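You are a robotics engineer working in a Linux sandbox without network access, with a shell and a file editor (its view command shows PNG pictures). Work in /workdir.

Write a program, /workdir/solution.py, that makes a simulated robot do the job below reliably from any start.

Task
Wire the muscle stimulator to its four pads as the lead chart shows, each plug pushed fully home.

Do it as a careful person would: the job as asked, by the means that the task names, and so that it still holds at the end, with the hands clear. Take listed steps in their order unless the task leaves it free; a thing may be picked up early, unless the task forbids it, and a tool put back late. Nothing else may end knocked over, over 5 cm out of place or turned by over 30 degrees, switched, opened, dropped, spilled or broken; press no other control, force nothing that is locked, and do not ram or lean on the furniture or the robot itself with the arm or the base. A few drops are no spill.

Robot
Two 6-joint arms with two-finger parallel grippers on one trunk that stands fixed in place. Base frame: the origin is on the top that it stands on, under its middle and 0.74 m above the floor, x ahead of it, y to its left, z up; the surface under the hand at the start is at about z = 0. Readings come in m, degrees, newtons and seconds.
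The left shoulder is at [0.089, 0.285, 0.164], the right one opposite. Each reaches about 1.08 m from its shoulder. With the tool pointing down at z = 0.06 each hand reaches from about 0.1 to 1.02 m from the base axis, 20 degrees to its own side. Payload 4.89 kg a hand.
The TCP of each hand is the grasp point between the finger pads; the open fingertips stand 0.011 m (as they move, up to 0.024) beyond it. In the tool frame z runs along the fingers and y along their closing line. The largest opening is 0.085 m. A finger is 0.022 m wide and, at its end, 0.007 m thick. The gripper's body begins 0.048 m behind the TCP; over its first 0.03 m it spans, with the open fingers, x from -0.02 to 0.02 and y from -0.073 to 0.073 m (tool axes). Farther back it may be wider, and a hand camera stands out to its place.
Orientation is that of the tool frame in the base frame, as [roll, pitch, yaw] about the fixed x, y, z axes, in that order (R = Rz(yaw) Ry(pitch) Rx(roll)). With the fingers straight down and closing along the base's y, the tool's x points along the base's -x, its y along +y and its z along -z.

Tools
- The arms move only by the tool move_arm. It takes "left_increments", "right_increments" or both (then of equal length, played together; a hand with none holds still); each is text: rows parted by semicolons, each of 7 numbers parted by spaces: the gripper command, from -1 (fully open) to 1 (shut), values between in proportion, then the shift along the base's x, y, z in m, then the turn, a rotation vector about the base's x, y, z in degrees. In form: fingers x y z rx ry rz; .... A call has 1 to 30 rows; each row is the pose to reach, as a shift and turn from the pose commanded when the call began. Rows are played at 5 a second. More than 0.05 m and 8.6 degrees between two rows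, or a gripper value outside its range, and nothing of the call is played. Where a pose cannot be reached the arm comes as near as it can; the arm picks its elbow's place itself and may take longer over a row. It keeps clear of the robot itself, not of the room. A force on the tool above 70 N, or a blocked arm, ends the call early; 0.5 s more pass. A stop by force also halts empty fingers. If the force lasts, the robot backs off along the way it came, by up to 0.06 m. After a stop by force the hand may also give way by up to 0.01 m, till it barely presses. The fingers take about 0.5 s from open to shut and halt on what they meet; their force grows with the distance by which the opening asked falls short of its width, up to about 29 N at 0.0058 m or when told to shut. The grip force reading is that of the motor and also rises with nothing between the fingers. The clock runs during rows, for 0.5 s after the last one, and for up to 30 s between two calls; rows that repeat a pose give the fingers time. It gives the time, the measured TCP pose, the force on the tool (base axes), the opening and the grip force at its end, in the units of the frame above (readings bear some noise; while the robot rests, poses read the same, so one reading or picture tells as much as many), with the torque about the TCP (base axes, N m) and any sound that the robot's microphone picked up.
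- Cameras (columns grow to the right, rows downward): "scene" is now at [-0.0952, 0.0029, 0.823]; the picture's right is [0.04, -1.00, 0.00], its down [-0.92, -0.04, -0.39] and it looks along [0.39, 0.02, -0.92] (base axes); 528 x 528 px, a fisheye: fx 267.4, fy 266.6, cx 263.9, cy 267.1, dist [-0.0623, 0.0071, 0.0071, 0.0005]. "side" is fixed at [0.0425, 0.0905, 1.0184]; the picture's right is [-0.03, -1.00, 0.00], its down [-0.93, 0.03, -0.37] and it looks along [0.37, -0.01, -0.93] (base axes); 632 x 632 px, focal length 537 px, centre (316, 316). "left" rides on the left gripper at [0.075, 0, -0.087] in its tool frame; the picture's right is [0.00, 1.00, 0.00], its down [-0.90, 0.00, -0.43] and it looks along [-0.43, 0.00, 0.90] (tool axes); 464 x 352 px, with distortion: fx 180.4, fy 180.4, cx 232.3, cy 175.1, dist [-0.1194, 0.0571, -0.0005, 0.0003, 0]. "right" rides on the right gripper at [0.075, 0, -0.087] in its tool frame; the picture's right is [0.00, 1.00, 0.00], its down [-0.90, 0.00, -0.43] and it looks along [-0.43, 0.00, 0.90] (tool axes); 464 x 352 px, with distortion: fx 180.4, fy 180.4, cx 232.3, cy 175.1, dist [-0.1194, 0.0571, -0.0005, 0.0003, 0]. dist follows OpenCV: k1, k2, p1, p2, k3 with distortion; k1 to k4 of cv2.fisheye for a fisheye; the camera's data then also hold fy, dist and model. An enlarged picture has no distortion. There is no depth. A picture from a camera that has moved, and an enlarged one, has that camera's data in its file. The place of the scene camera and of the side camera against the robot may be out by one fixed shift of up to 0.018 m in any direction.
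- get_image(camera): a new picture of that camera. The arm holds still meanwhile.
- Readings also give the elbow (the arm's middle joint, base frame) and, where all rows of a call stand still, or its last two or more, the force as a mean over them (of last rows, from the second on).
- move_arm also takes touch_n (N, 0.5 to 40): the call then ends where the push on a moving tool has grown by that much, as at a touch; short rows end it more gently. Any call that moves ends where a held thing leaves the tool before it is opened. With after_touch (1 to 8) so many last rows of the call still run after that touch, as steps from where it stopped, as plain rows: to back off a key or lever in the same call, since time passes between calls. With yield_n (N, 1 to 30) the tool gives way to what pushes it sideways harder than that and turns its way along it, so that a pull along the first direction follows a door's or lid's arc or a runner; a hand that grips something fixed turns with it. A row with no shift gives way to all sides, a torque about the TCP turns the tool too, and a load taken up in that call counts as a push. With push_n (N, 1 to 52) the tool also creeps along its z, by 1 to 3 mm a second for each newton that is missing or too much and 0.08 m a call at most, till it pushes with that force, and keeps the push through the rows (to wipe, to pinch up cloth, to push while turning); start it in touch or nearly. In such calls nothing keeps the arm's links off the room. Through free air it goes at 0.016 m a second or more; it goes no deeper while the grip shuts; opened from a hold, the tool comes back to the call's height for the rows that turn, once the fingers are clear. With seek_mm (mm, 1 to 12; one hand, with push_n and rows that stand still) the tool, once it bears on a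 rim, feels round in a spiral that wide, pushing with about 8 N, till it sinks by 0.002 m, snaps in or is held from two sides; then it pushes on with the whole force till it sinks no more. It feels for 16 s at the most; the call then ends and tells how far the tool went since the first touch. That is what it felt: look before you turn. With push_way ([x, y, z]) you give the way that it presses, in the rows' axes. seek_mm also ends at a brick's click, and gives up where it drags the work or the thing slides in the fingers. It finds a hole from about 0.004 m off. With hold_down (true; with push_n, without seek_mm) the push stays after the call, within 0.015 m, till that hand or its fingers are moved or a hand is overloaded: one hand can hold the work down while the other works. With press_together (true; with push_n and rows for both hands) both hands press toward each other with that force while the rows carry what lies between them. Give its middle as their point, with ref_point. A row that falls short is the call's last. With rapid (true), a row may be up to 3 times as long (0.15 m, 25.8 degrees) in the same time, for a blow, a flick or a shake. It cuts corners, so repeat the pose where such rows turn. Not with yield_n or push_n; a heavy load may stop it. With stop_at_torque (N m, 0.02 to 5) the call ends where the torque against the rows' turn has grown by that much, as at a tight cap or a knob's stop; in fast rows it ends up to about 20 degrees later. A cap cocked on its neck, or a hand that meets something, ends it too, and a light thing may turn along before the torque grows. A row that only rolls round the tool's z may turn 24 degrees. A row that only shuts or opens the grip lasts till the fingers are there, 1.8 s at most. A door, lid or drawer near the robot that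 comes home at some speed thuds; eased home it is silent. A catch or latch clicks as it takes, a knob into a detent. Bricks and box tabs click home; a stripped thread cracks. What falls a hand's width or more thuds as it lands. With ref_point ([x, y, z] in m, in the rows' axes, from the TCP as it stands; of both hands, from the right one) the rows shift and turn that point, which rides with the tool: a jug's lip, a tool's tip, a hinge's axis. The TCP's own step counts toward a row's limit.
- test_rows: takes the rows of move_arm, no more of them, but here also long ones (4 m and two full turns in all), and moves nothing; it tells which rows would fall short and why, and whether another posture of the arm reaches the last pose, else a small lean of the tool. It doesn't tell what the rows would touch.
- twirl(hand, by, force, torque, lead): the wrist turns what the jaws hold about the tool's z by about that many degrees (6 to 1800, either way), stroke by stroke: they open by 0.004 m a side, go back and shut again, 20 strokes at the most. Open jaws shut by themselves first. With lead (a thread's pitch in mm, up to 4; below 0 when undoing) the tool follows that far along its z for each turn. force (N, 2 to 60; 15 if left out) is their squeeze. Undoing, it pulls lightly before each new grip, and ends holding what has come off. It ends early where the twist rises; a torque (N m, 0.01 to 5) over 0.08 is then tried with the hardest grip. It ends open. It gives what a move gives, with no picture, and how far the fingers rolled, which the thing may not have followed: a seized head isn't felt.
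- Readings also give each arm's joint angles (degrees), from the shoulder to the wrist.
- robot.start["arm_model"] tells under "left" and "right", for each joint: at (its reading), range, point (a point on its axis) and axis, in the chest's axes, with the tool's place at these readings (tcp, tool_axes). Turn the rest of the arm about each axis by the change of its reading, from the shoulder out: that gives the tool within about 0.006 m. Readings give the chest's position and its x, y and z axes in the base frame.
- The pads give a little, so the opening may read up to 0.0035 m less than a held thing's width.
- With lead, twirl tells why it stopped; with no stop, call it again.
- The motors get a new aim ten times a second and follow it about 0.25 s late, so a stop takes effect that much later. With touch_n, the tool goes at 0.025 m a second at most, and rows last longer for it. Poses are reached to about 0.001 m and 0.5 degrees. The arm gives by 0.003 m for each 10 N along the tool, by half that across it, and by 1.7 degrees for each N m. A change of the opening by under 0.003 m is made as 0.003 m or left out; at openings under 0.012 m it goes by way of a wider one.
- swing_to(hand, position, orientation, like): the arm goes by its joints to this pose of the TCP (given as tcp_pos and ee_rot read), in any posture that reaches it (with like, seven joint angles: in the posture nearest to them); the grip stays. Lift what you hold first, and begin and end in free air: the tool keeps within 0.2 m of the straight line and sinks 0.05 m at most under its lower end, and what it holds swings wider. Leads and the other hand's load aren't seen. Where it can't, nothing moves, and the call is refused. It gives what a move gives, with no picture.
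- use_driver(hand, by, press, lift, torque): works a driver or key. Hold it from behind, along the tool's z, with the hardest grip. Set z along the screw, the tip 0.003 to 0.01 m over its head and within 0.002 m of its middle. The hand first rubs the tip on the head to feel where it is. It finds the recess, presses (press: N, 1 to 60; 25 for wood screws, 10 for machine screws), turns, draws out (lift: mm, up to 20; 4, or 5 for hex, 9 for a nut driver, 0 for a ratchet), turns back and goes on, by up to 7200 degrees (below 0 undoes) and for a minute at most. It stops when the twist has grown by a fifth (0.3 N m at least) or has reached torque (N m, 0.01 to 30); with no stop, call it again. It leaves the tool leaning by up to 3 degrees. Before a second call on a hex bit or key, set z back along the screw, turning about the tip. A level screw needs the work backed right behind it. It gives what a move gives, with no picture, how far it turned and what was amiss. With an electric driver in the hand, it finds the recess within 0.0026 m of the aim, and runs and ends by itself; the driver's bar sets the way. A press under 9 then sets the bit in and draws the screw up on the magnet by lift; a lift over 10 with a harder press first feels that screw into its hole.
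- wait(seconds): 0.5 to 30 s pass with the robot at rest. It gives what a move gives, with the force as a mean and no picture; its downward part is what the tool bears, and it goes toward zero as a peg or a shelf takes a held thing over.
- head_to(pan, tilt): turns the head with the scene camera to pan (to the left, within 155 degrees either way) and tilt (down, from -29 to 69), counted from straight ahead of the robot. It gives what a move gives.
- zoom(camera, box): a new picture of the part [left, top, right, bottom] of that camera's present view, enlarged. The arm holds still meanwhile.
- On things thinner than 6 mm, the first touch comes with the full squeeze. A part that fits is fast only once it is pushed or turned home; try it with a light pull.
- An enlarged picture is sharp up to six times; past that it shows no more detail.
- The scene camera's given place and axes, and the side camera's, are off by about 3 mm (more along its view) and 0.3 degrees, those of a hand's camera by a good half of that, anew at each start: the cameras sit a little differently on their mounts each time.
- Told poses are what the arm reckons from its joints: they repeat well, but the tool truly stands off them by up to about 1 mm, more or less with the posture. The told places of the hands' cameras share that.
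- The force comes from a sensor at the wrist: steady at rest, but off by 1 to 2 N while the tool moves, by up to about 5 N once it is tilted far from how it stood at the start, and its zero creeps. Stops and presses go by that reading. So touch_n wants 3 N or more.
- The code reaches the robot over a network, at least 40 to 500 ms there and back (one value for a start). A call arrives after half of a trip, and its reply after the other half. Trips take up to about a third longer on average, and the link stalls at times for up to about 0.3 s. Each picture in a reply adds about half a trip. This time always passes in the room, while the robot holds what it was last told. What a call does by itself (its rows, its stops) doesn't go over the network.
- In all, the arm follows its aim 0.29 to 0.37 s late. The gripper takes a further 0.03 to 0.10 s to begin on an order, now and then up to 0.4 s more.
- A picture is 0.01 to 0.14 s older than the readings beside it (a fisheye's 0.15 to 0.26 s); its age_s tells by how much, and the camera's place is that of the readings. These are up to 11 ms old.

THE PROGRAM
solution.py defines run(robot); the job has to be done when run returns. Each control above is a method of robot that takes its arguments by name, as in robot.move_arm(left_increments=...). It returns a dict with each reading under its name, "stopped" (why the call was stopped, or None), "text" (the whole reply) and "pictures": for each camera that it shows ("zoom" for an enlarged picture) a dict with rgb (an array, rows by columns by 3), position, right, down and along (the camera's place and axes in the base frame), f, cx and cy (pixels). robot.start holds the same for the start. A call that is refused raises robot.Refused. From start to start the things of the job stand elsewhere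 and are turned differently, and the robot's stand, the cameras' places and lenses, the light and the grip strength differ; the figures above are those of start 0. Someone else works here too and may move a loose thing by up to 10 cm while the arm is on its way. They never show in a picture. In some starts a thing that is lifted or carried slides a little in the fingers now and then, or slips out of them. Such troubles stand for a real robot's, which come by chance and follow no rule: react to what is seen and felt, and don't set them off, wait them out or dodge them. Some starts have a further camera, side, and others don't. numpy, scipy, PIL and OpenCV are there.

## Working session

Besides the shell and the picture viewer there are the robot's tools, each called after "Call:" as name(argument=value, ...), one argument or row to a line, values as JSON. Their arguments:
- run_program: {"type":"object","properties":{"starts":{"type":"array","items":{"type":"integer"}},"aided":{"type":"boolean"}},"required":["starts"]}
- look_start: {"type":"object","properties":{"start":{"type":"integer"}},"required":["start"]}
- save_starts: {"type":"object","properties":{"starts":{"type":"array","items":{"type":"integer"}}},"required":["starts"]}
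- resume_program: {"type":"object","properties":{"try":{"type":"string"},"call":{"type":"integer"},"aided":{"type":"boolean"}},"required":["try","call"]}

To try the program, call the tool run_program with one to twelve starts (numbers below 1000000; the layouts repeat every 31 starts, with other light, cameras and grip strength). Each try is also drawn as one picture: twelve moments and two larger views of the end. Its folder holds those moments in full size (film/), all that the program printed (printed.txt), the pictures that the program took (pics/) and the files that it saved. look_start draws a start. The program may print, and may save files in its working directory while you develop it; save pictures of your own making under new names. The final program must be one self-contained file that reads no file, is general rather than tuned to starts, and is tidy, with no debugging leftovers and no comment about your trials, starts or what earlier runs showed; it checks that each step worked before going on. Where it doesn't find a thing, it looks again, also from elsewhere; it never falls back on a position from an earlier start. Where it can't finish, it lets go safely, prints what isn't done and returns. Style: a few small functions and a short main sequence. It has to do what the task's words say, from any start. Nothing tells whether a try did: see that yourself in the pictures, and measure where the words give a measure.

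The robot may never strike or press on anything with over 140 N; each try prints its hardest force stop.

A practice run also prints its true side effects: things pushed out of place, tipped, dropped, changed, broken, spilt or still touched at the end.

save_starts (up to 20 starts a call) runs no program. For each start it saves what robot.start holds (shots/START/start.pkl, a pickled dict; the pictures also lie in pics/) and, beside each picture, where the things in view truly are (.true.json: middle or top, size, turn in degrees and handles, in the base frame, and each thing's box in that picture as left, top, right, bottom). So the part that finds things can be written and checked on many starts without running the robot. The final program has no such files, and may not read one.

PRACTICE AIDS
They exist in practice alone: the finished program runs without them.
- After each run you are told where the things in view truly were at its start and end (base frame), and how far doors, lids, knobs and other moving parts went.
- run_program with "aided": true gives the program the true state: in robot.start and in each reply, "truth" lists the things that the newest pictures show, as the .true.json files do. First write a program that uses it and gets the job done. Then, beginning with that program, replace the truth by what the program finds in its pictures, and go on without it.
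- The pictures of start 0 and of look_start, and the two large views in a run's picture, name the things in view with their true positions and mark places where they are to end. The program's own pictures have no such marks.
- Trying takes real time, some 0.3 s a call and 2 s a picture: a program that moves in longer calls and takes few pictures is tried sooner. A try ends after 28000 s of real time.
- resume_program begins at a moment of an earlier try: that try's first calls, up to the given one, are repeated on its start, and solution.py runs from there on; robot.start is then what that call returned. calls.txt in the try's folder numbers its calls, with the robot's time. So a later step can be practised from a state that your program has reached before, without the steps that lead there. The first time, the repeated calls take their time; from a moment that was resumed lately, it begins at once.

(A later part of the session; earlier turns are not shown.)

```bash
cd /workdir; cat src/p1_vision.py
```

```text
# ---------------------------------------------------------------- pictures

def project(pic, points):
    """Pixels of base-frame points; the slight distortion of a hand camera is left out."""
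    p = np.asarray(points) - pic['position']
    ray = np.stack([p @ pic['right'], p @ pic['down']], -1) / np.maximum(p @ pic['along'], 1e-4)[..., None]
    if pic.get('model') == 'fisheye':
        r = np.linalg.norm(ray, axis=-1, keepdims=True) + 1e-9
        ray *= np.arctan(r) * np.polyval([*pic['dist'][::-1], 1], np.arctan(r) ** 2) / r
    return ray * pic['f'] + [pic['cx'], pic['cy']]


def sample(image, pixels):
    return cv2.remap(np.float32(image), np.float32(pixels), None, cv2.INTER_LINEAR, borderMode=cv2.BORDER_REPLICATE)


def log_colours(pic):
    """The picture in logarithms, with its exposure and colour cast taken out."""
    rgb = np.float32(pic['rgb'])
    white = np.median(rgb[rgb.sum(-1) >= np.median(rgb.sum(-1))], 0)
    return np.log((rgb / (white + 1) + 0.08) / 1.08)


def top_view(pics, points):
    """The colours that the pictures show at a grid of points; neutral where none shows them."""
    total, weights = 0, 1e-6
    for pic in pics:
        pixels = project(pic, points)
        margin = np.minimum(pixels, np.array(pic['rgb'].shape[1::-1]) - 1 - pixels).min(-1, keepdims=True)
        weight = np.clip(margin / 25, 0, 1) * (pic['f'] / 500) ** 4
        total, weights = total + weight * sample(log_colours(pic), pixels), weights + weight
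    return np.float32(total / weights)


def tint(log, colour):
    """About 1 where the picture has this lead's colour, 0 where it is grey or of another colour."""
    red, green, blue = np.moveaxis(log, -1, 0)
    chroma = (red - green + 1.155j * (blue - (red + green) / 2)) * np.exp(-1j * np.radians(HUES[colour]))
    return np.float32(np.maximum(chroma.real - 2.5 * np.maximum(abs(chroma.imag) - 0.15 * chroma.real, 0), 0)
                      / CHROMA[colour])


def disc(diameter, step):
    return cv2.getStructuringElement(cv2.MORPH_ELLIPSE, (int(diameter / step) | 1,) * 2)


def contrast(log, step):
    """Local contrast, limited so that print under glare counts as much as any."""
    grey = cv2.GaussianBlur(log[..., 0], (0, 0), 0.001 / step)
    return np.tanh((grey - cv2.GaussianBlur(grey, (0, 0), 0.004 / step)) / 0.04)


def balanced(*zones):
    """A template from (zone, weight) pairs: the weighted sum of the image's means over the zones."""
    return sum(weight * zone / zone.sum() for zone, weight in zones)


def plug_template(u, v):
    half = BODY / 2
    return balanced((inside(u, v, (-half, half, -0.005, 0.005)), 0.8),
                    (inside(u, v, (-half - 0.016, -half, -0.002, 0.002)), 0.2),
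                    (inside(u, abs(v), (-half, half, 0.007, 0.011)), -0.5),
                    (inside(u, abs(v), (-half - 0.01, -half - 0.001, 0.0045, 0.008)), -0.25),
                    (inside(u, v, (half + 0.001, half + 0.009, -0.006, 0.006)), -0.5))


def cord_template(u, v):
    return balanced((inside(u, v, (-0.01, 0.01, -0.0014, 0.0014)), 1),
                    (inside(u, abs(v), (-0.012, 0.012, 0.004, 0.009)), -2.5))


def board_template(u, v):
    r = np.hypot(abs(u) - PADS[0, 0], abs(v) - PADS[0, 1]) - DISC_RADIUS
    return balanced(((r > 0) & (r < 0.006), 0.5), ((r < 0) & (r > -0.006), -0.5))


def case_template(u, v):
    def rim(box, near, far):
        grow = np.array([-1, 1, -1, 1])
        return inside(u, v, box + far * grow) & ~inside(u, v, box + near * grow)
    return sum(balanced((rim(box, -0.004, 0), weight), (rim(box, 0, 0.004), -weight))
               for box, weight in ((CASE, 0.15), (LABEL, -0.2), (DISPLAY, 0.15)))


def match(image, step, template, reach, yaws):
    """For each pixel, the best score of the template over these turns, and that turn."""
    offsets = grid([-round(reach / step) * step] * 2, [round(reach / step) * step] * 2, step)
    scores = np.array([cv2.filter2D(np.float32(image), -1, np.float32(template(
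        *np.moveaxis(offsets @ turn(UP, yaw)[:2, :2], -1, 0))), borderType=cv2.BORDER_CONSTANT) for yaw in yaws])
    return scores.max(0), np.asarray(yaws)[scores.argmax(0)]


def peaks(score, yaw, xy, least, apart):
    """Poses (x, y, 0, yaw) at the score's peaks, the best first."""
    score, found = score.copy(), []
    while score.max() > least:
        best = np.unravel_index(score.argmax(), score.shape)
        found.append(np.array([*xy[best], 0, yaw[best]]))
        score[np.linalg.norm(xy - xy[best], axis=-1) < apart] = 0
    return found


def find_flat(pics, end, low, high, yaws, least):
    """Pose of the thing that takes this end of the leads, within a rectangle, or None."""
    template, z = (board_template, BOARD_TOP) if end == 'pad' else (case_template, CASE_TOP)
    step = 0.002
    xy = grid(np.subtract(low, 0.1), np.add(high, 0.1), step)
    score, yaw = match(contrast(top_view(pics, at_height(xy, z)), step), step, template, 0.11, yaws)
    DEBUG.append((end, round(score.max(), 2)))
    return next(iter(peaks(score, yaw, xy, least, 9)), None)


def lead_mask(log, colour, step):
    """Soft mask of a colour, cut at half of its local strength so that shade and blur do not matter."""
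    strength = cv2.morphologyEx(tint(log, colour), cv2.MORPH_CLOSE, disc(0.003, step))
    nearby = np.maximum(cv2.dilate(strength, disc(0.009, step)), 0.45)
    mask = np.clip((strength / nearby - 0.35) / 0.3, 0, 1)
    bulky = cv2.morphologyEx(np.uint8(strength > 0.25), cv2.MORPH_OPEN, disc(0.032, step))
    return mask * (1 - cv2.dilate(bulky, disc(0.012, step)))


def find_plugs(mask, xy, step, yaws):
    """Poses of the plugs that lie in a mask: the middle of the body, and the way the pin points."""
    thick = cv2.morphologyEx(mask, cv2.MORPH_OPEN, disc(0.007, step))
    score, yaw = match((mask + thick) / 2, step, plug_template, 0.033, yaws)
    return peaks(score * (score == cv2.dilate(score, disc(0.02, step))), yaw, xy, 0.6, 0.01)


def find_cord(mask, xy, step, yaws, apart):
    """Poses along a cord, wherever it runs with none of its own colour close by."""
    score, yaw = match(mask, step, cord_template, 0.016, yaws)
    return peaks(score, yaw, xy, 0.4, apart)


# ---------------------------------------------------------------- reading

def read_letters(patches):
    """The letters A to D, one in each of four grey patches."""
    models = [np.float32([list(row) for row in rows.split()]) for rows in GLYPHS.values()]
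    likeness = np.zeros((4, 4))
    for row, patch in zip(likeness, patches):
        parts, _ = ndimage.label(patch < np.mean(np.percentile(patch, [8, 92])))
        sizes = np.bincount(parts.ravel(), minlength=2)[1:]
        if sizes.max():
            letter = parts == sizes.argmax() + 1
            letter = cv2.resize(np.float32(letter[ndimage.find_objects(np.uint8(letter))[0]]), (5, 7),
                                interpolation=cv2.INTER_AREA)
            row[:] = [1 - abs(letter - model).mean() for model in models]
    rows, order = linear_sum_assignment(-likeness)
    DEBUG.append(likeness.round(2))
    if np.sort(likeness[rows, order])[1] < 0.7:
        raise Trouble('the letters are not legible')
    return [list(GLYPHS)[k] for k in order]


def find_bars(pic):
    """The chart's coloured bars from the top down, each as (colour, left end, right end) in pixels."""
    log, choices = log_colours(pic), []
    for colour in HUES:
        parts, _ = ndimage.label(tint(log, colour) > 0.4)
        choices.append([])
        for part in np.flatnonzero(np.bincount(parts.ravel())[1:] > 100) + 1:
            pixels = np.argwhere(parts == part)[:, ::-1]
            middle = pixels.mean(0)
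            _, spread, (way, _) = np.linalg.svd(pixels - middle, full_matrices=False)
            if spread[1] < 0.12 * spread[0] and abs(way[0]) > 0.6:
                along = (pixels - middle) @ way * np.sign(way[0])
                choices[-1].append((colour, *(middle + way * np.sign(way[0]) * t for t in (along.min(), along.max()))))
    for bars in product(*choices):
        left, right = np.array([bar[1:] for bar in bars]).swapaxes(0, 1)
        length = np.linalg.norm(right - left, axis=1).mean()
        if np.ptp(right - left, axis=0).max() < 0.25 * length and np.ptp(left, axis=0).max() < 0.8 * length:
            return sorted(bars, key=lambda bar: bar[2][1])
    raise Trouble('the lead chart is not in view')


def chart_sheet(bars):
    """The map from (share of a bar's length, line) on the chart to pixels."""
    ends = [(side, row) for row in range(4) for side in (0, 1)]
    return cv2.findHomography(np.float32(ends), np.float32([end for bar in bars for end in bar[1:]]))[0]


def read_chart(pic):
    """(colour, pad letter) for the outputs 1 to 4."""
    bars = find_bars(pic)
    sheet = chart_sheet(bars)
    spots = np.stack(np.meshgrid(np.linspace(1.03, 1.21, 36), np.linspace(-0.5, 0.5, 48)), -1)
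    grey = log_colours(pic).max(-1)
    letters = read_letters([sample(grey, cv2.perspectiveTransform(spots + [0, row], sheet)) for row in range(4)])
    return [(bar[0], letter) for bar, letter in zip(bars, letters)]


def read_pads(pic, board):
    """The letter beside each of the board's pads."""
    spots = -grid((-0.02, -0.013), (0.02, 0.013), 0.0005)
    return read_letters([top_view([pic], placed(board, at_height(spots + [u, 2.03 * v], BOARD_TOP))).max(-1)
                         for u, v, _ in PADS])


# ---------------------------------------------------------------- fitting outlines

def fit_edges(pic, image, outline, guess, spread, reaches, least):
    """Adjust the parameters of an outline till it lies on the image's edges; also gives the share that does.

    outline(p) gives points on the edges, and for each a step toward the side where the image is higher.
    """
    p, image = np.array(guess, float), cv2.GaussianBlur(np.float32(image), (0, 0), 0.8)
    for reach in reaches:
        points, uphill = outline(p)
        pixels = project(pic, points)
        along = project(pic, points + 1e-4 * uphill[:, 1]) - pixels
        normal = unit(along[:, ::-1] * [1, -1])
        normal *= np.sign(((project(pic, points + 1e-4 * uphill[:, 0]) - pixels) * normal).sum(1))[:, None]
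        offsets = np.arange(-reach - 1, reach + 1.1, 0.25)
        profile = sample(image, pixels[:, None] + offsets[:, None] * normal[:, None])
        slope, offsets = (profile[:, 8:] - profile[:, :-8]) / 2, offsets[4:-4]
        steep = slope.max(1, keepdims=True)
        weight = np.maximum(slope - 0.6 * steep, 0) * (abs(offsets - offsets[slope.argmax(1), None]) < 3) + 1e-12
        edge = (weight * offsets).sum(1) / weight.sum(1)
        shown = ((pixels > 3) & (pixels < np.array(image.shape[::-1]) - 4)).all(1)
        used = shown & (steep[:, 0] > least) & (abs(edge) < reach - 0.5)

        def misses(q):
            return (((project(pic, outline(q)[0]) - pixels) * normal).sum(1) - edge)[used] / max(reach / 6, 0.5)

        def costs(q):
            miss = misses(q)
            return np.r_[np.sign(miss) * np.sqrt(np.log1p(miss ** 2)), (q - guess) / spread]
        p = least_squares(costs, p, x_scale=spread, xtol=1e-4, ftol=1e-4).x
    return p, (abs(misses(p)) < 2).sum() / max(shown.sum(), 40)


def ring(middle, radius, count):
    """A level circle's points, with the outward and the running direction at each."""
    out = np.array([heading(a) for a in np.linspace(0, 360, count, endpoint=False)])
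    return middle + radius * out, np.stack([out, np.cross(UP, out)], 1)


def frame_edges(box, z, sign):
    """A level rectangle's points, with the outward (or inward) and the running direction at each."""
    corners = np.array([[box[0], box[2], z], [box[1], box[2], z], [box[1], box[3], z], [box[0], box[3], z]])
    sides = [(np.linspace(a, b, 24)[2:-2], unit(b - a)) for a, b in zip(corners, np.roll(corners, -1, 0))]
    return (np.vstack([points for points, _ in sides]),
            np.vstack([np.tile([sign * np.cross(way, UP), way], (20, 1, 1)) for _, way in sides]))


def joined(parts):
    return tuple(np.concatenate(part) for part in zip(*parts))


def flat_edges(end, eye):
    """The sharp edges of the board or the stimulator seen from a point, all in its own frame."""
    if end == 'output':
        return joined([frame_edges(LABEL, CASE_TOP, 1), frame_edges(DISPLAY, CASE_TOP, -1)])
    points, steps = joined([ring([*pad[:2], DISC_TOP], DISC_RADIUS, 40) for pad in PADS])
    points[((eye - points) * steps[:, 0]).sum(1) > 0, 2] = BOARD_TOP
    return joined([(points, steps)] + [ring(pad, HOLE_RADIUS, 16) for pad in PADS])


def fit_flat(pic, end, pose):
    """Exact pose (x, y, z, yaw, roll, pitch) of the board or the stimulator in a picture."""
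    points, steps = flat_edges(end, (pic['position'] - pose[:3]) @ turn(UP, pose[3]))
    fitted, share = fit_edges(pic, np.exp(log_colours(pic)[..., 0]), lambda p: (placed(p, points), steps @ tilted(p).T),
                              np.r_[pose[:4], 0, 0], np.array([0.01, 0.01, 0.003, 5, 0.3, 0.3]), (12, 6, 3, 3), 0.01)
    DEBUG.append(('flat', round(share, 2), fitted))
    if share < 0.3:
        raise Trouble(f'the {THINGS[end]} is not where it should be')
    return fitted


def plug_axes(axis, toward):
    """Columns: the way of the pin, the side, and the way across that lies nearest to the given one."""
    side = unit(np.cross(toward, axis))
    return np.c_[axis, side, np.cross(axis, side)]


def plug_edges(eye, middle, axis, radius):
    """The outline of a plug's body seen from a point: both sides, and both rims beside the pin and the sleeve."""
    _, side, facing = plug_axes(axis, eye - middle).T
    grazing = np.arccos(radius / ((eye - middle) @ facing))
    parts = []
    for hand in (side, -side):
        out = np.cos(grazing) * facing + np.sin(grazing) * hand
        parts.append((middle + radius * out + np.linspace(-0.45, 0.45, 12)[:, None] * BODY * axis, [[-out, axis]] * 12))
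        for way, angles in ((axis, range(26, 62, 3)), (-axis, range(46, 64, 2))):
            half = -facing if (eye - middle) @ way > BODY / 2 else facing
            cos, sin = np.cos(np.radians(angles))[:, None], np.sin(np.radians(angles))[:, None]
            parts.append((middle + BODY / 2 * way + radius * (cos * half + sin * hand),
                          [[-way, along] for along in cos * hand - sin * half]))
    return joined(parts)


def chroma(pic, colour):
    """How much of this colour the picture has, in a measure that blur leaves edges in place in."""
    red, green, blue = np.moveaxis(np.exp(log_colours(pic)), -1, 0)
    amount = ((red - green + 1.155j * (blue - (red + green) / 2)) * np.exp(-1j * np.radians(HUES[colour]))).real
    return amount / np.percentile(amount, 98)


def fit_plug(pic, colour, middle, axis, spread):
    """Exact middle of a plug; spread is how far it may be off: along, aside, toward the camera, in heading."""
    axes = plug_axes(axis, pic['position'] - middle)

    def outline(p):
        return plug_edges(pic['position'], middle + axes @ p[:3], turn(UP, p[3]) @ axis, PLUG_RADIUS + p[4])
    fitted, share = fit_edges(pic, chroma(pic, colour), outline, np.zeros(5), np.r_[spread, 0.0003], (24, 10, 4, 3), 0.02)
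    DEBUG.append(('plug', round(share, 2), fitted * [1e3, 1e3, 1e3, 1, 1e3]))
    if share < 0.35:
        raise Trouble(f'the {colour} plug is not where it should be')
    return middle + axes @ fitted[:3]


def finger_middle(pic, pose, opening):
    """Where along the tool's y the picture shows the middle between the two pads."""
    step, reach = 0.00005, 0.005
    y, z = np.meshgrid(np.arange(-1, 1 + 1e-6, step / (opening / 2 + 0.009 + reach)) * (opening / 2 + 0.009 + reach),
                       np.linspace(-0.008, 0.018, 27))
    faces = sample(log_colours(pic).mean(-1), project(pic, pose[0] + np.dstack([0 * y + PAD_HALF, y, z]) @ pose[1].T))
    edges = np.sqrt(abs(ndimage.gaussian_filter1d(faces.mean(0), 3, order=1)))
    edges -= ndimage.gaussian_filter1d(edges, 20)
    shifts = np.arange(-round(reach / step), round(reach / step) + 1)
    pad = np.arange(round((opening / 2 - 0.0003) / step), round((opening / 2 + 0.0085) / step))
    middles = len(edges) // 2 + shifts[:, None]
    return shifts[(edges[middles + pad] * edges[middles - pad]).sum(1).argmax()] * step


DEBUG = []
```

```bash
cd /workdir; cat src/p2_arm.py src/p3_scene.py
```

```text
# ---------------------------------------------------------------- the arms

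SHOULDER, UPPER_ARM, FOREARM, SIDESTEP, WRIST, TOOL = np.array([0.06, -0.42, 0.164]), 0.425, 0.392, 0.134, 0.1, 0.242
MIRROR = {'right': np.array([1, 1, 1]), 'left': np.array([1, -1, 1])}
LIMITS = np.array([[-160, 160], [-85, 100], [12, 158], [-58, 265], [15, 165], [-168, 168]])
PARK = np.array([80, -15, 45, 30, 90, 0])
FINGERTIP, PAD_HALF = 0.0235, 0.011
# Balls (x, y, z, radius) that cover the nearly shut hand and its camera, in the tool frame.
HAND_BALLS = np.array([(x, side * y, z, r) for side in (1, -1) for x, y, z, r in (
    (0.006, 0.017, 0.018, 0.005), (-0.006, 0.017, 0.018, 0.005), (0, 0.014, 0.005, 0.01), (0, 0.019, -0.01, 0.012),
    (0, 0.03, -0.03, 0.016), (0, 0.038, -0.05, 0.018), (0, 0.048, -0.07, 0.019))] + [
    (0.081, 0, -0.1, 0.026), (0.05, 0, -0.125, 0.02), (0, 0, -0.1, 0.04), (0, 0, -0.14, 0.04), (0, 0, -0.19, 0.042)])
FINGER_BALLS = HAND_BALLS[:, 2] > 0


def ball_chain(start, end, radius, count):
    return np.c_[np.linspace(start, end, count), np.full(count, radius)]


POST_BALLS = np.vstack([ball_chain([0, 0, 0.02], [-0.1, 0, 0.8], 0.04, 16), [[0.035, 0, 0.085, 0.04]]])


def forward(hand, q):
    """The TCP pose at these joint angles, and balls covering the arm's outer links and its base."""
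    pan, lift, elbow, pitch, swing, roll = np.radians(q)
    out, side = np.array([np.cos(pan), np.sin(pan), 0]), np.array([-np.sin(pan), np.cos(pan), 0])
    joint = SHOULDER + UPPER_ARM * (np.sin(lift) * out + np.cos(lift) * UP)
    wrist = joint + FOREARM * (np.sin(lift + elbow) * out + np.cos(lift + elbow) * UP)
    slope = lift + elbow - pitch
    ahead, below = np.cos(slope) * out - np.sin(slope) * UP, -np.sin(slope) * out - np.cos(slope) * UP
    flange = wrist + SIDESTEP * side + WRIST * ahead
    z = np.sin(swing) * below + np.cos(swing) * side
    x = -np.cos(roll) * ahead - np.sin(roll) * np.cross(z, ahead)
    links = np.vstack([ball_chain(flange, flange - WRIST * ahead, 0.045, 3),
                       ball_chain(wrist + 0.07 * side, wrist - 0.013 * side, 0.045, 3),
                       ball_chain(wrist, joint, 0.045, 8), ball_chain(joint, joint + 0.147 * side, 0.058, 3),
                       ball_chain(joint + 0.138 * side, SHOULDER + 0.138 * side, 0.052, 8)[1:-1]])
    base = np.vstack([ball_chain(SHOULDER * [1, 1, 0], SHOULDER - 0.1 * UP, 0.075, 2),
                      ball_chain(SHOULDER - 0.06 * UP, SHOULDER + 0.02 * UP, 0.06, 3),
                      ball_chain(SHOULDER + 0.05 * side, SHOULDER + 0.155 * side, 0.058, 4)])
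    m = MIRROR[hand]
    R = np.c_[x * m, np.cross(z * m, x * m), z * m]
    return ((flange + TOOL * z) * m, R), links * np.r_[m, 1], base * np.r_[m, 1]


def inverse(hand, pose):
    """Joint angles for a TCP pose, elbow up, or None."""
    p, x, z = (v * MIRROR[hand] for v in (pose[0], pose[1][:, 0], pose[1][:, 2]))
    flange = p - TOOL * z - SHOULDER
    if np.hypot(*flange[:2]) <= SIDESTEP:
        return None
    pan = np.arctan2(flange[1], flange[0]) - np.arcsin(SIDESTEP / np.hypot(*flange[:2]))
    out, side = np.array([np.cos(pan), np.sin(pan), 0]), np.array([-np.sin(pan), np.cos(pan), 0])
    slope = np.arctan2(-z @ out, -z[2])
    ahead = np.cos(slope) * out - np.sin(slope) * UP
    wrist = flange - SIDESTEP * side - WRIST * ahead
    cosine = (wrist @ wrist - UPPER_ARM ** 2 - FOREARM ** 2) / (2 * UPPER_ARM * FOREARM)
    if abs(cosine) > 1:
        return None
    elbow = np.arccos(cosine)
    lift = np.arctan2(wrist @ out, wrist[2]) - np.arctan2(FOREARM * np.sin(elbow), UPPER_ARM + FOREARM * cosine)
    q = np.degrees([pan, lift, elbow, lift + elbow - slope, np.arccos(np.clip(z @ side, -1, 1)),
                    np.arctan2(-x @ np.cross(z, ahead), -x @ ahead)])
    return q if ((q > LIMITS[:, 0]) & (q < LIMITS[:, 1])).all() else None


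def shifted(pose, by):
    return pose[0] + by, pose[1]


def between(a, b, share):
    turning = Rotation.from_matrix(b[1] @ a[1].T).as_rotvec(degrees=True)
    return a[0] + share * (b[0] - a[0]), turn(turning, share) @ a[1]


def rows_apart(a, b, step):
    return max(np.linalg.norm(a[0] - b[0]) / step, angle_of(a[1] @ b[1].T) / 7)


def straight(start, end, step):
    """Poses along a straight line, one for each row."""
    count = max(1, int(np.ceil(rows_apart(start, end, step))))
    return [between(start, end, k / count) for k in range(1, count + 1)]


def swung(hand, start, end, step):
    """Poses on the way from one set of joint angles to another, one for each row."""
    probe = [forward(hand, q)[0] for q in np.linspace(start, end, 13)]
    count = int(np.ceil(12.5 * max(rows_apart(a, b, step) for a, b in zip(probe, probe[1:]))))
    return [forward(hand, q)[0] for q in np.linspace(start, end, count + 1)[1:]]


class Arm:
    """One arm, with its latest readings and the pose that it was last told."""

    def __init__(self, robot, hand):
        self.robot, self.hand = robot, hand
        self.read(robot.start)
        self.told, self.opening, self.taken_at = self.pose, min(self.width, 0.085), None

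    def read(self, reply):
        def value(name):
            return np.array(reply[f'{self.hand}_{name}'])
        self.pose = value('tcp_pos'), Rotation.from_euler('xyz', value('ee_rot'), degrees=True).as_matrix()
        self.q, self.width, self.force = np.delete(value('joint angles'), 2), value('width'), value('wrist_force')
        self.stopped = reply['stopped']

    def play(self, poses, **options):
        """Go through these poses; False if the arm was stopped or fell short."""
        for first in range(0, len(poses), 20):
            part, start = poses[first:first + 20], self.told
            rows = [[1 - self.opening / 0.0425, *(p - start[0]),
                     *Rotation.from_matrix(R @ start[1].T).as_rotvec(degrees=True)] for p, R in part]
            text = '; '.join(' '.join(f'{number:.5f}' for number in row) for row in rows)
            self.read(self.robot.move_arm(**{f'{self.hand}_increments': text}, **options))
            load, (p, R) = np.linalg.norm(self.force), part[-1]
            if self.stopped or np.linalg.norm(self.pose[0] - p) > 0.003 + 0.0004 * load \
                    or angle_of(self.pose[1] @ R.T) > 3 + 0.1 * load:
                self.told = self.pose
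                return False
            self.told = between(part[-1], self.pose, 0.25 if load < 2.5 else 0)
        return True

    def follow(self, poses, **options):
        if not self.play(poses, **options):
            raise Trouble(f'the {self.hand} arm did not get there: {self.stopped}')

    def go(self, pose, step=0.04, **options):
        self.follow(straight(self.told, pose, step), **options)

    def grip(self, opening):
        self.opening = opening
        self.play([self.told])

    def take(self):
        self.taken_at = self.pose
        self.grip(0)

    def look(self, at=None, zoom=1.0):
        """An undistorted picture from the hand camera: all of its view, or enlarged round a point."""
        lens, (p, R) = self.robot.start['pictures'][self.hand], self.pose
        size = np.array(lens['rgb'].shape[1::-1])
        middle = size / 2
        if at is not None:
            ray = (R.T @ (at - p) - LENS_PLACE) @ LENS_AXES
            middle = np.clip(lens['f'] * ray[:2] / ray[2] + middle, size / zoom / 2, size - size / zoom / 2)
        box = np.r_[middle - size / zoom / 2, middle + size / zoom / 2]
        return self.robot.zoom(camera=self.hand, box=np.round(box).astype(int).tolist())['pictures']['zoom']


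LENS_PLACE, LENS_AXES = np.array([0.075, 0, -0.087]), np.array([[0, -0.9, -0.43], [1, 0, 0], [0, -0.43, 0.9]])


# ---------------------------------------------------------------- the scene

@dataclass
class Lead:
    """A line of the chart, and which of its ends ('pad', 'output') are seated."""
    colour: str
    output: int
    letter: str
    pad: int
    seated: set = field(default_factory=set)
    setbacks: int = 0


@dataclass
class Scene:
    """What the head camera shows. Marks are the points of the table that have a lead's colour."""
    eye: np.ndarray
    leads: list
    poses: dict
    wall: float = 9.0
    clutter: np.ndarray = None
    marks: dict = field(default_factory=dict)
    cords: dict = field(default_factory=dict)
    plugs: dict = field(default_factory=dict)
    obstacles: list = field(default_factory=list)

    def hole(self, lead, end):
        """Where this end of the lead belongs, and the way that it goes in."""
        pose = self.poses[end]
        if end == 'pad':
            return placed(pose, PADS[lead.pad]), -UP
        return placed(pose, SOCKETS[lead.output]), heading(pose[3])

    def seated_body(self, lead, end, length):
        hole, way = self.hole(lead, end)
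        return hole - np.linspace(0.004, length, 8)[:, None] * way

    def shadow(self, points):
        """The points of the table that these points hide from the head camera."""
        return (self.eye + (points - self.eye) * self.eye[2] / (self.eye[2] - points[..., 2:]))[..., :2]

    def map_obstacles(self):
        """List what stands on the table, each as the points that it covers and its height."""
        board, case = self.poses['pad'], self.poses['output']
        found = [(self.clutter, 0.2), (footprint(case, CASE), CASE_TOP), (footprint(board, BOARD), BOARD_TOP),
                 (np.vstack([ring(pad, 0.012, 12)[0] for pad in placed(board, PADS)]), PADS[0, 2])]
        for lead in self.leads:
            for end in lead.seated:
                body = self.seated_body(lead, end, 0.045)
                found.append((np.vstack([ring(point, PLUG_RADIUS, 6)[0] for point in body]), body[-1, 2] + PLUG_RADIUS))
        self.obstacles = [(cKDTree(points[:, :2]), top) for points, top in found if len(points)]


def footprint(pose, box, z=0):
    return placed(pose, at_height(grid(box[::2], box[1::2], 0.005), z).reshape(-1, 3))


def distance_to(xy, points, most=1.0):
    """How far each of the places xy lies from the nearest of the points, on the table."""
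    if not len(points):
        return np.full(np.shape(xy)[:-1], most)
    tree = cKDTree(np.asarray(points)[:, :2])
    return np.minimum(tree.query(np.asarray(xy)[..., :2], distance_upper_bound=most)[0], most)


def near(xy, points, distance):
    return distance_to(xy, points, distance) < distance


class Head:
    """The camera on the robot's head."""

    def __init__(self, robot):
        self.robot, self.chart = robot, None

    def aim(self, pan):
        self.robot.head_to(pan=pan, tilt=67)
        self.lens = self.robot.get_image(camera='scene')['pictures']['scene']

    def look(self, points):
        """An undistorted picture that takes in these points."""
        pixels = project(self.lens, points)
        middle, half = (pixels.min(0) + pixels.max(0)) / 2, np.ptp(pixels, axis=0).max() / 2
        box = np.clip([middle - half, middle + half], 0, self.lens['rgb'].shape[1::-1]).ravel()
        return self.robot.zoom(camera='scene', box=np.round(box).astype(int).tolist())['pictures']['zoom']

    def look_over(self, xs, ys):
        return self.look([[x, y, 0] for x in np.linspace(*xs, 3) for y in np.linspace(*ys, 3)])

    def behind_chart(self, xy):
        """Which places on the table the chart hides."""
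        sheet = np.linalg.inv(chart_sheet(find_bars(self.chart)))
        spots = cv2.perspectiveTransform(project(self.chart, at_height(xy, 0)), sheet)
        return inside(spots[..., 0], spots[..., 1], (-0.3, 1.3, -2.5, 3.6))


def find_wall(view, xy):
    """The y of the dark crease at the foot of a wall to the left, if there is one."""
    profile = np.median(view[xy[:, 0, 0] > 0.25].mean(-1), 0)
    dip = (ndimage.gaussian_filter1d(profile, 12) - ndimage.gaussian_filter1d(profile, 2)) * (xy[0, :, 1] > 0.5)
    return xy[0, dip.argmax(), 1] if dip.max() > 0.1 else 9.0


def large_parts(mask, gap, area, step):
    """The parts of a mask, joined over this gap, that cover at least this area."""
    parts, _ = ndimage.label(cv2.dilate(np.uint8(mask), disc(gap, step)))
    return (np.bincount(parts.ravel(), mask.ravel())[parts] * step ** 2 > area) & (parts > 0)


def find_clutter(view, step, known):
    """Mask of whatever else stands on the table, with all that it hides."""
    edges = (ndimage.gaussian_gradient_magnitude(view.mean(-1), 0.002 / step) > 15 * step) & ~known
    edges &= large_parts(edges, 0.012, 0.0006, step)
    border = int(0.05 / step)
    closed = cv2.morphologyEx(np.pad(np.uint8(edges), border), cv2.MORPH_CLOSE, disc(0.06, step))
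    closed[-border:] = closed[:, :border] = 1
    filled = ndimage.binary_fill_holes(closed)[border:-border, border:-border]
    return filled & large_parts(filled, step, 0.003, step)


def find_flats(pics):
    """Poses of the board, which takes the leads' pad ends, and of the stimulator."""
    yaws = range(-45, 46, 3)
    poses = {'pad': find_flat(pics, 'pad', (0.1, -0.3), (0.55, 0.6), yaws, 0.45),
             'output': find_flat(pics, 'output', (0.2, -0.1), (0.5, 0.7), yaws, 0.35)}
    if any(pose is None for pose in poses.values()):
        raise Trouble('the pad board or the stimulator is not in view')
    return poses


def find_leads(scene, masks, xy, step):
    """Note the marks of each lead, and the loose plugs and the cord of those that are not yet wired."""
    for colour, mask in masks.items():
        mask = mask * large_parts(mask > 0.5, 0.009, 0.00012, step)
        scene.marks[colour], scene.cords[colour], scene.plugs[colour] = xy[mask > 0.5], [], []
        lead = next(lead for lead in scene.leads if lead.colour == colour)
        if len(lead.seated) < 2 and len(scene.marks[colour]):
            crop = ndimage.find_objects(cv2.dilate(np.uint8(mask > 0.5), disc(0.02, step)))[0]
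            seated = [spot for end in lead.seated for spot in scene.shadow(scene.seated_body(lead, end, 0.05))]
            cord = find_cord(mask[crop], xy[crop], step, range(0, 180, 10), 0.015)
            plugs = find_plugs(mask[crop], xy[crop], step, range(0, 360, 10))
            scene.cords[colour] = [spot for spot in cord if not near(spot, seated, 0.05)]
            scene.plugs[colour] = [plug for plug in plugs if not near(plug, seated, 0.02)][:2 - len(lead.seated)]


def survey(head, leads):
    """Find everything on the table; both arms have to be parked."""
    pics = [head.look_over((0.02, 0.66), (y - 0.24, y + 0.24)) for y in (-0.24, 0.22, 0.7)]
    scene, step = Scene(pics[0]['position'], leads, find_flats(pics)), 0.0015
    board, case = scene.poses['pad'], scene.poses['output']
    xy = grid((0.0, -0.5), (0.66, 1.0), step)
    view = top_view(pics, at_height(xy, 0.004))
    scene.wall = find_wall(view, xy)
    bases = near(xy, scene.shadow(np.vstack([forward(hand, PARK)[2][:, :3] for hand in MIRROR])), 0.085)
    post = near(xy, scene.shadow(POST_BALLS[[0, 1, 2, -1], :3]), 0.07)
    label = near(xy, scene.shadow(footprint(case, LABEL, CASE_TOP)), 0.008)
    body = np.vstack([footprint(case, CASE, z) for z in np.linspace(0, CASE_TOP, 5)])
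    things = near(xy, np.vstack([scene.shadow(body), footprint(board, BOARD)[:, :2]]), 0.025)
    masks = {colour: lead_mask(view, colour, step) * ~(label | bases) for colour in HUES}
    coloured = cv2.dilate(np.uint8(sum(masks.values()) > 0.5), disc(0.022, step)) > 0
    clutter = head.behind_chart(xy) | find_clutter(
        view, step, bases | post | things | coloured | (xy[..., 1] > scene.wall - 0.03))
    scene.clutter = xy[::4, ::4][clutter[::4, ::4]]
    find_leads(scene, {colour: mask * ~clutter * (xy[..., 1] < scene.wall + 0.01) for colour, mask in masks.items()},
               xy, step)
    scene.map_obstacles()
    return scene


def look_at_chart(head):
    """An enlarged picture of the lead chart."""
    for y in (0.15, -0.1, 0.4, -0.35):
        wide = head.look_over((0.45, 0.9), (y - 0.28, y + 0.28))
        with suppress(Trouble):
            corners = np.float32([[[-0.4, -2.5], [1.4, -2.5], [-0.4, 4], [1.4, 4]]])
            pixels = cv2.perspectiveTransform(corners, chart_sheet(find_bars(wide)))[0] - [wide['cx'], wide['cy']]
            return head.look(wide['position'] + wide['along'] * wide['f'] + pixels @ [wide['right'], wide['down']])
    raise Trouble('the lead chart is not in view')


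def read_wiring(head):
    """The leads as the chart lists them, each with its output and its pad."""
    head.chart = look_at_chart(head)
    board = find_flats([head.look_over((0.02, 0.66), (y - 0.24, y + 0.24)) for y in (-0.1, 0.35)])['pad']
    letters = read_pads(head.look(footprint(board, 1.15 * np.array(BOARD))), board)
    return [Lead(colour, output, letter, letters.index(letter))
            for output, (colour, letter) in enumerate(read_chart(head.chart))]


# ---------------------------------------------------------------- keeping clear

def hand_balls(pose):
    return np.c_[HAND_BALLS[:, :3] @ pose[1].T + pose[0], HAND_BALLS[:, 3]]


def parked_balls(hand):
    pose, links, base = forward(hand, PARK)
    return np.vstack([hand_balls(pose), links, base])


OTHER_ARM = {'left': parked_balls('right'), 'right': parked_balls('left')}


def clearance(scene, hand, pose):
    """The least gap, at this pose, between the arm and the scene or the rest of the robot."""
    q = inverse(hand, pose)
    if q is None:
        return -1
    (_, links, base), tool = forward(hand, q), hand_balls(pose)
    balls = np.vstack([tool, links])
    gaps = [scene.wall - 0.005 - (balls[:, 1] + balls[:, 3]).max(),
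            np.subtract(*np.vstack([tool[~FINGER_BALLS], links])[:, 2:].T).min() + 0.01]
    for tree, top in scene.obstacles:
        gaps.append((np.hypot(tree.query(balls[:, :2])[0], np.maximum(balls[:, 2] - top, 0)) - balls[:, 3]).min())
    for ours, theirs, kept in ((balls[:len(tool) + 6], base, 0.036), (tool, links[-9:], 0.03),
                               (tool, links[8:14], 0.03), (balls, OTHER_ARM[hand], 0.028), (balls, POST_BALLS, 0)):
        gaps.append((cdist(ours[:, :3], theirs[:, :3]) - ours[:, 3:] - theirs[:, 3]).min() - kept)
    return min(gaps)


def room(scene, hand, *poses):
    return min(clearance(scene, hand, pose) for pose in poses)


def best_of(options, gap_of, enough=0.015, least=0.002):
    """Of (cost, option) pairs, the option with the most room for its cost; None if none has room."""
    best, score = None, -np.inf
    for cost, option in sorted(options, key=lambda pair: pair[0]):
        if enough - cost <= score:
            break
        gap = min(gap_of(option), enough)
        if gap > least and gap - cost > score:
            best, score = option, gap - cost
    return best


def travel(arm, scene, goal, via=(), step=0.045, least=-0.005):
    """Swing the arm to a pose, raising it on the way as far as it takes to pass everything."""
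    stops = [inverse(arm.hand, pose) for pose in (arm.told, *via, goal)]
    stops[0] = arm.q if stops[0] is None else stops[0]
    if any(q is None for q in stops):
        raise Trouble(f'that is out of the {arm.hand} arm\'s reach')

    def path(rises):
        first, last = (q - [0, rise, 0, rise / 2, 0, 0] for q, rise in zip((stops[0], stops[-1]), rises))
        corners = [stops[0], first, *stops[1:-1], last, stops[-1]]
        return [pose for a, b in zip(corners, corners[1:]) for pose in swung(arm.hand, a, b, step)] or [goal]

    def gap(rises):
        gaps = [1]
        for pose in path(rises):
            away = min(np.linalg.norm(pose[0] - end[0]) for end in (arm.told, goal))
            if away > 0.03:
                gaps += [clearance(scene, arm.hand, pose), pose[0][2] - min(arm.told[0][2], goal[0][2]) + 0.04]
        return min(gaps)
    rises = best_of([(sum(rises) / 4000, rises) for rises in product((0, 10, 20, 35), repeat=2)], gap, 0.025, least)
    if rises is None:
        raise Trouble(f'the {arm.hand} arm has no clear way there')
    arm.follow(path(rises))


def park(arm, scene):
    travel(arm, scene, forward(arm.hand, PARK)[0], least=-9)
```

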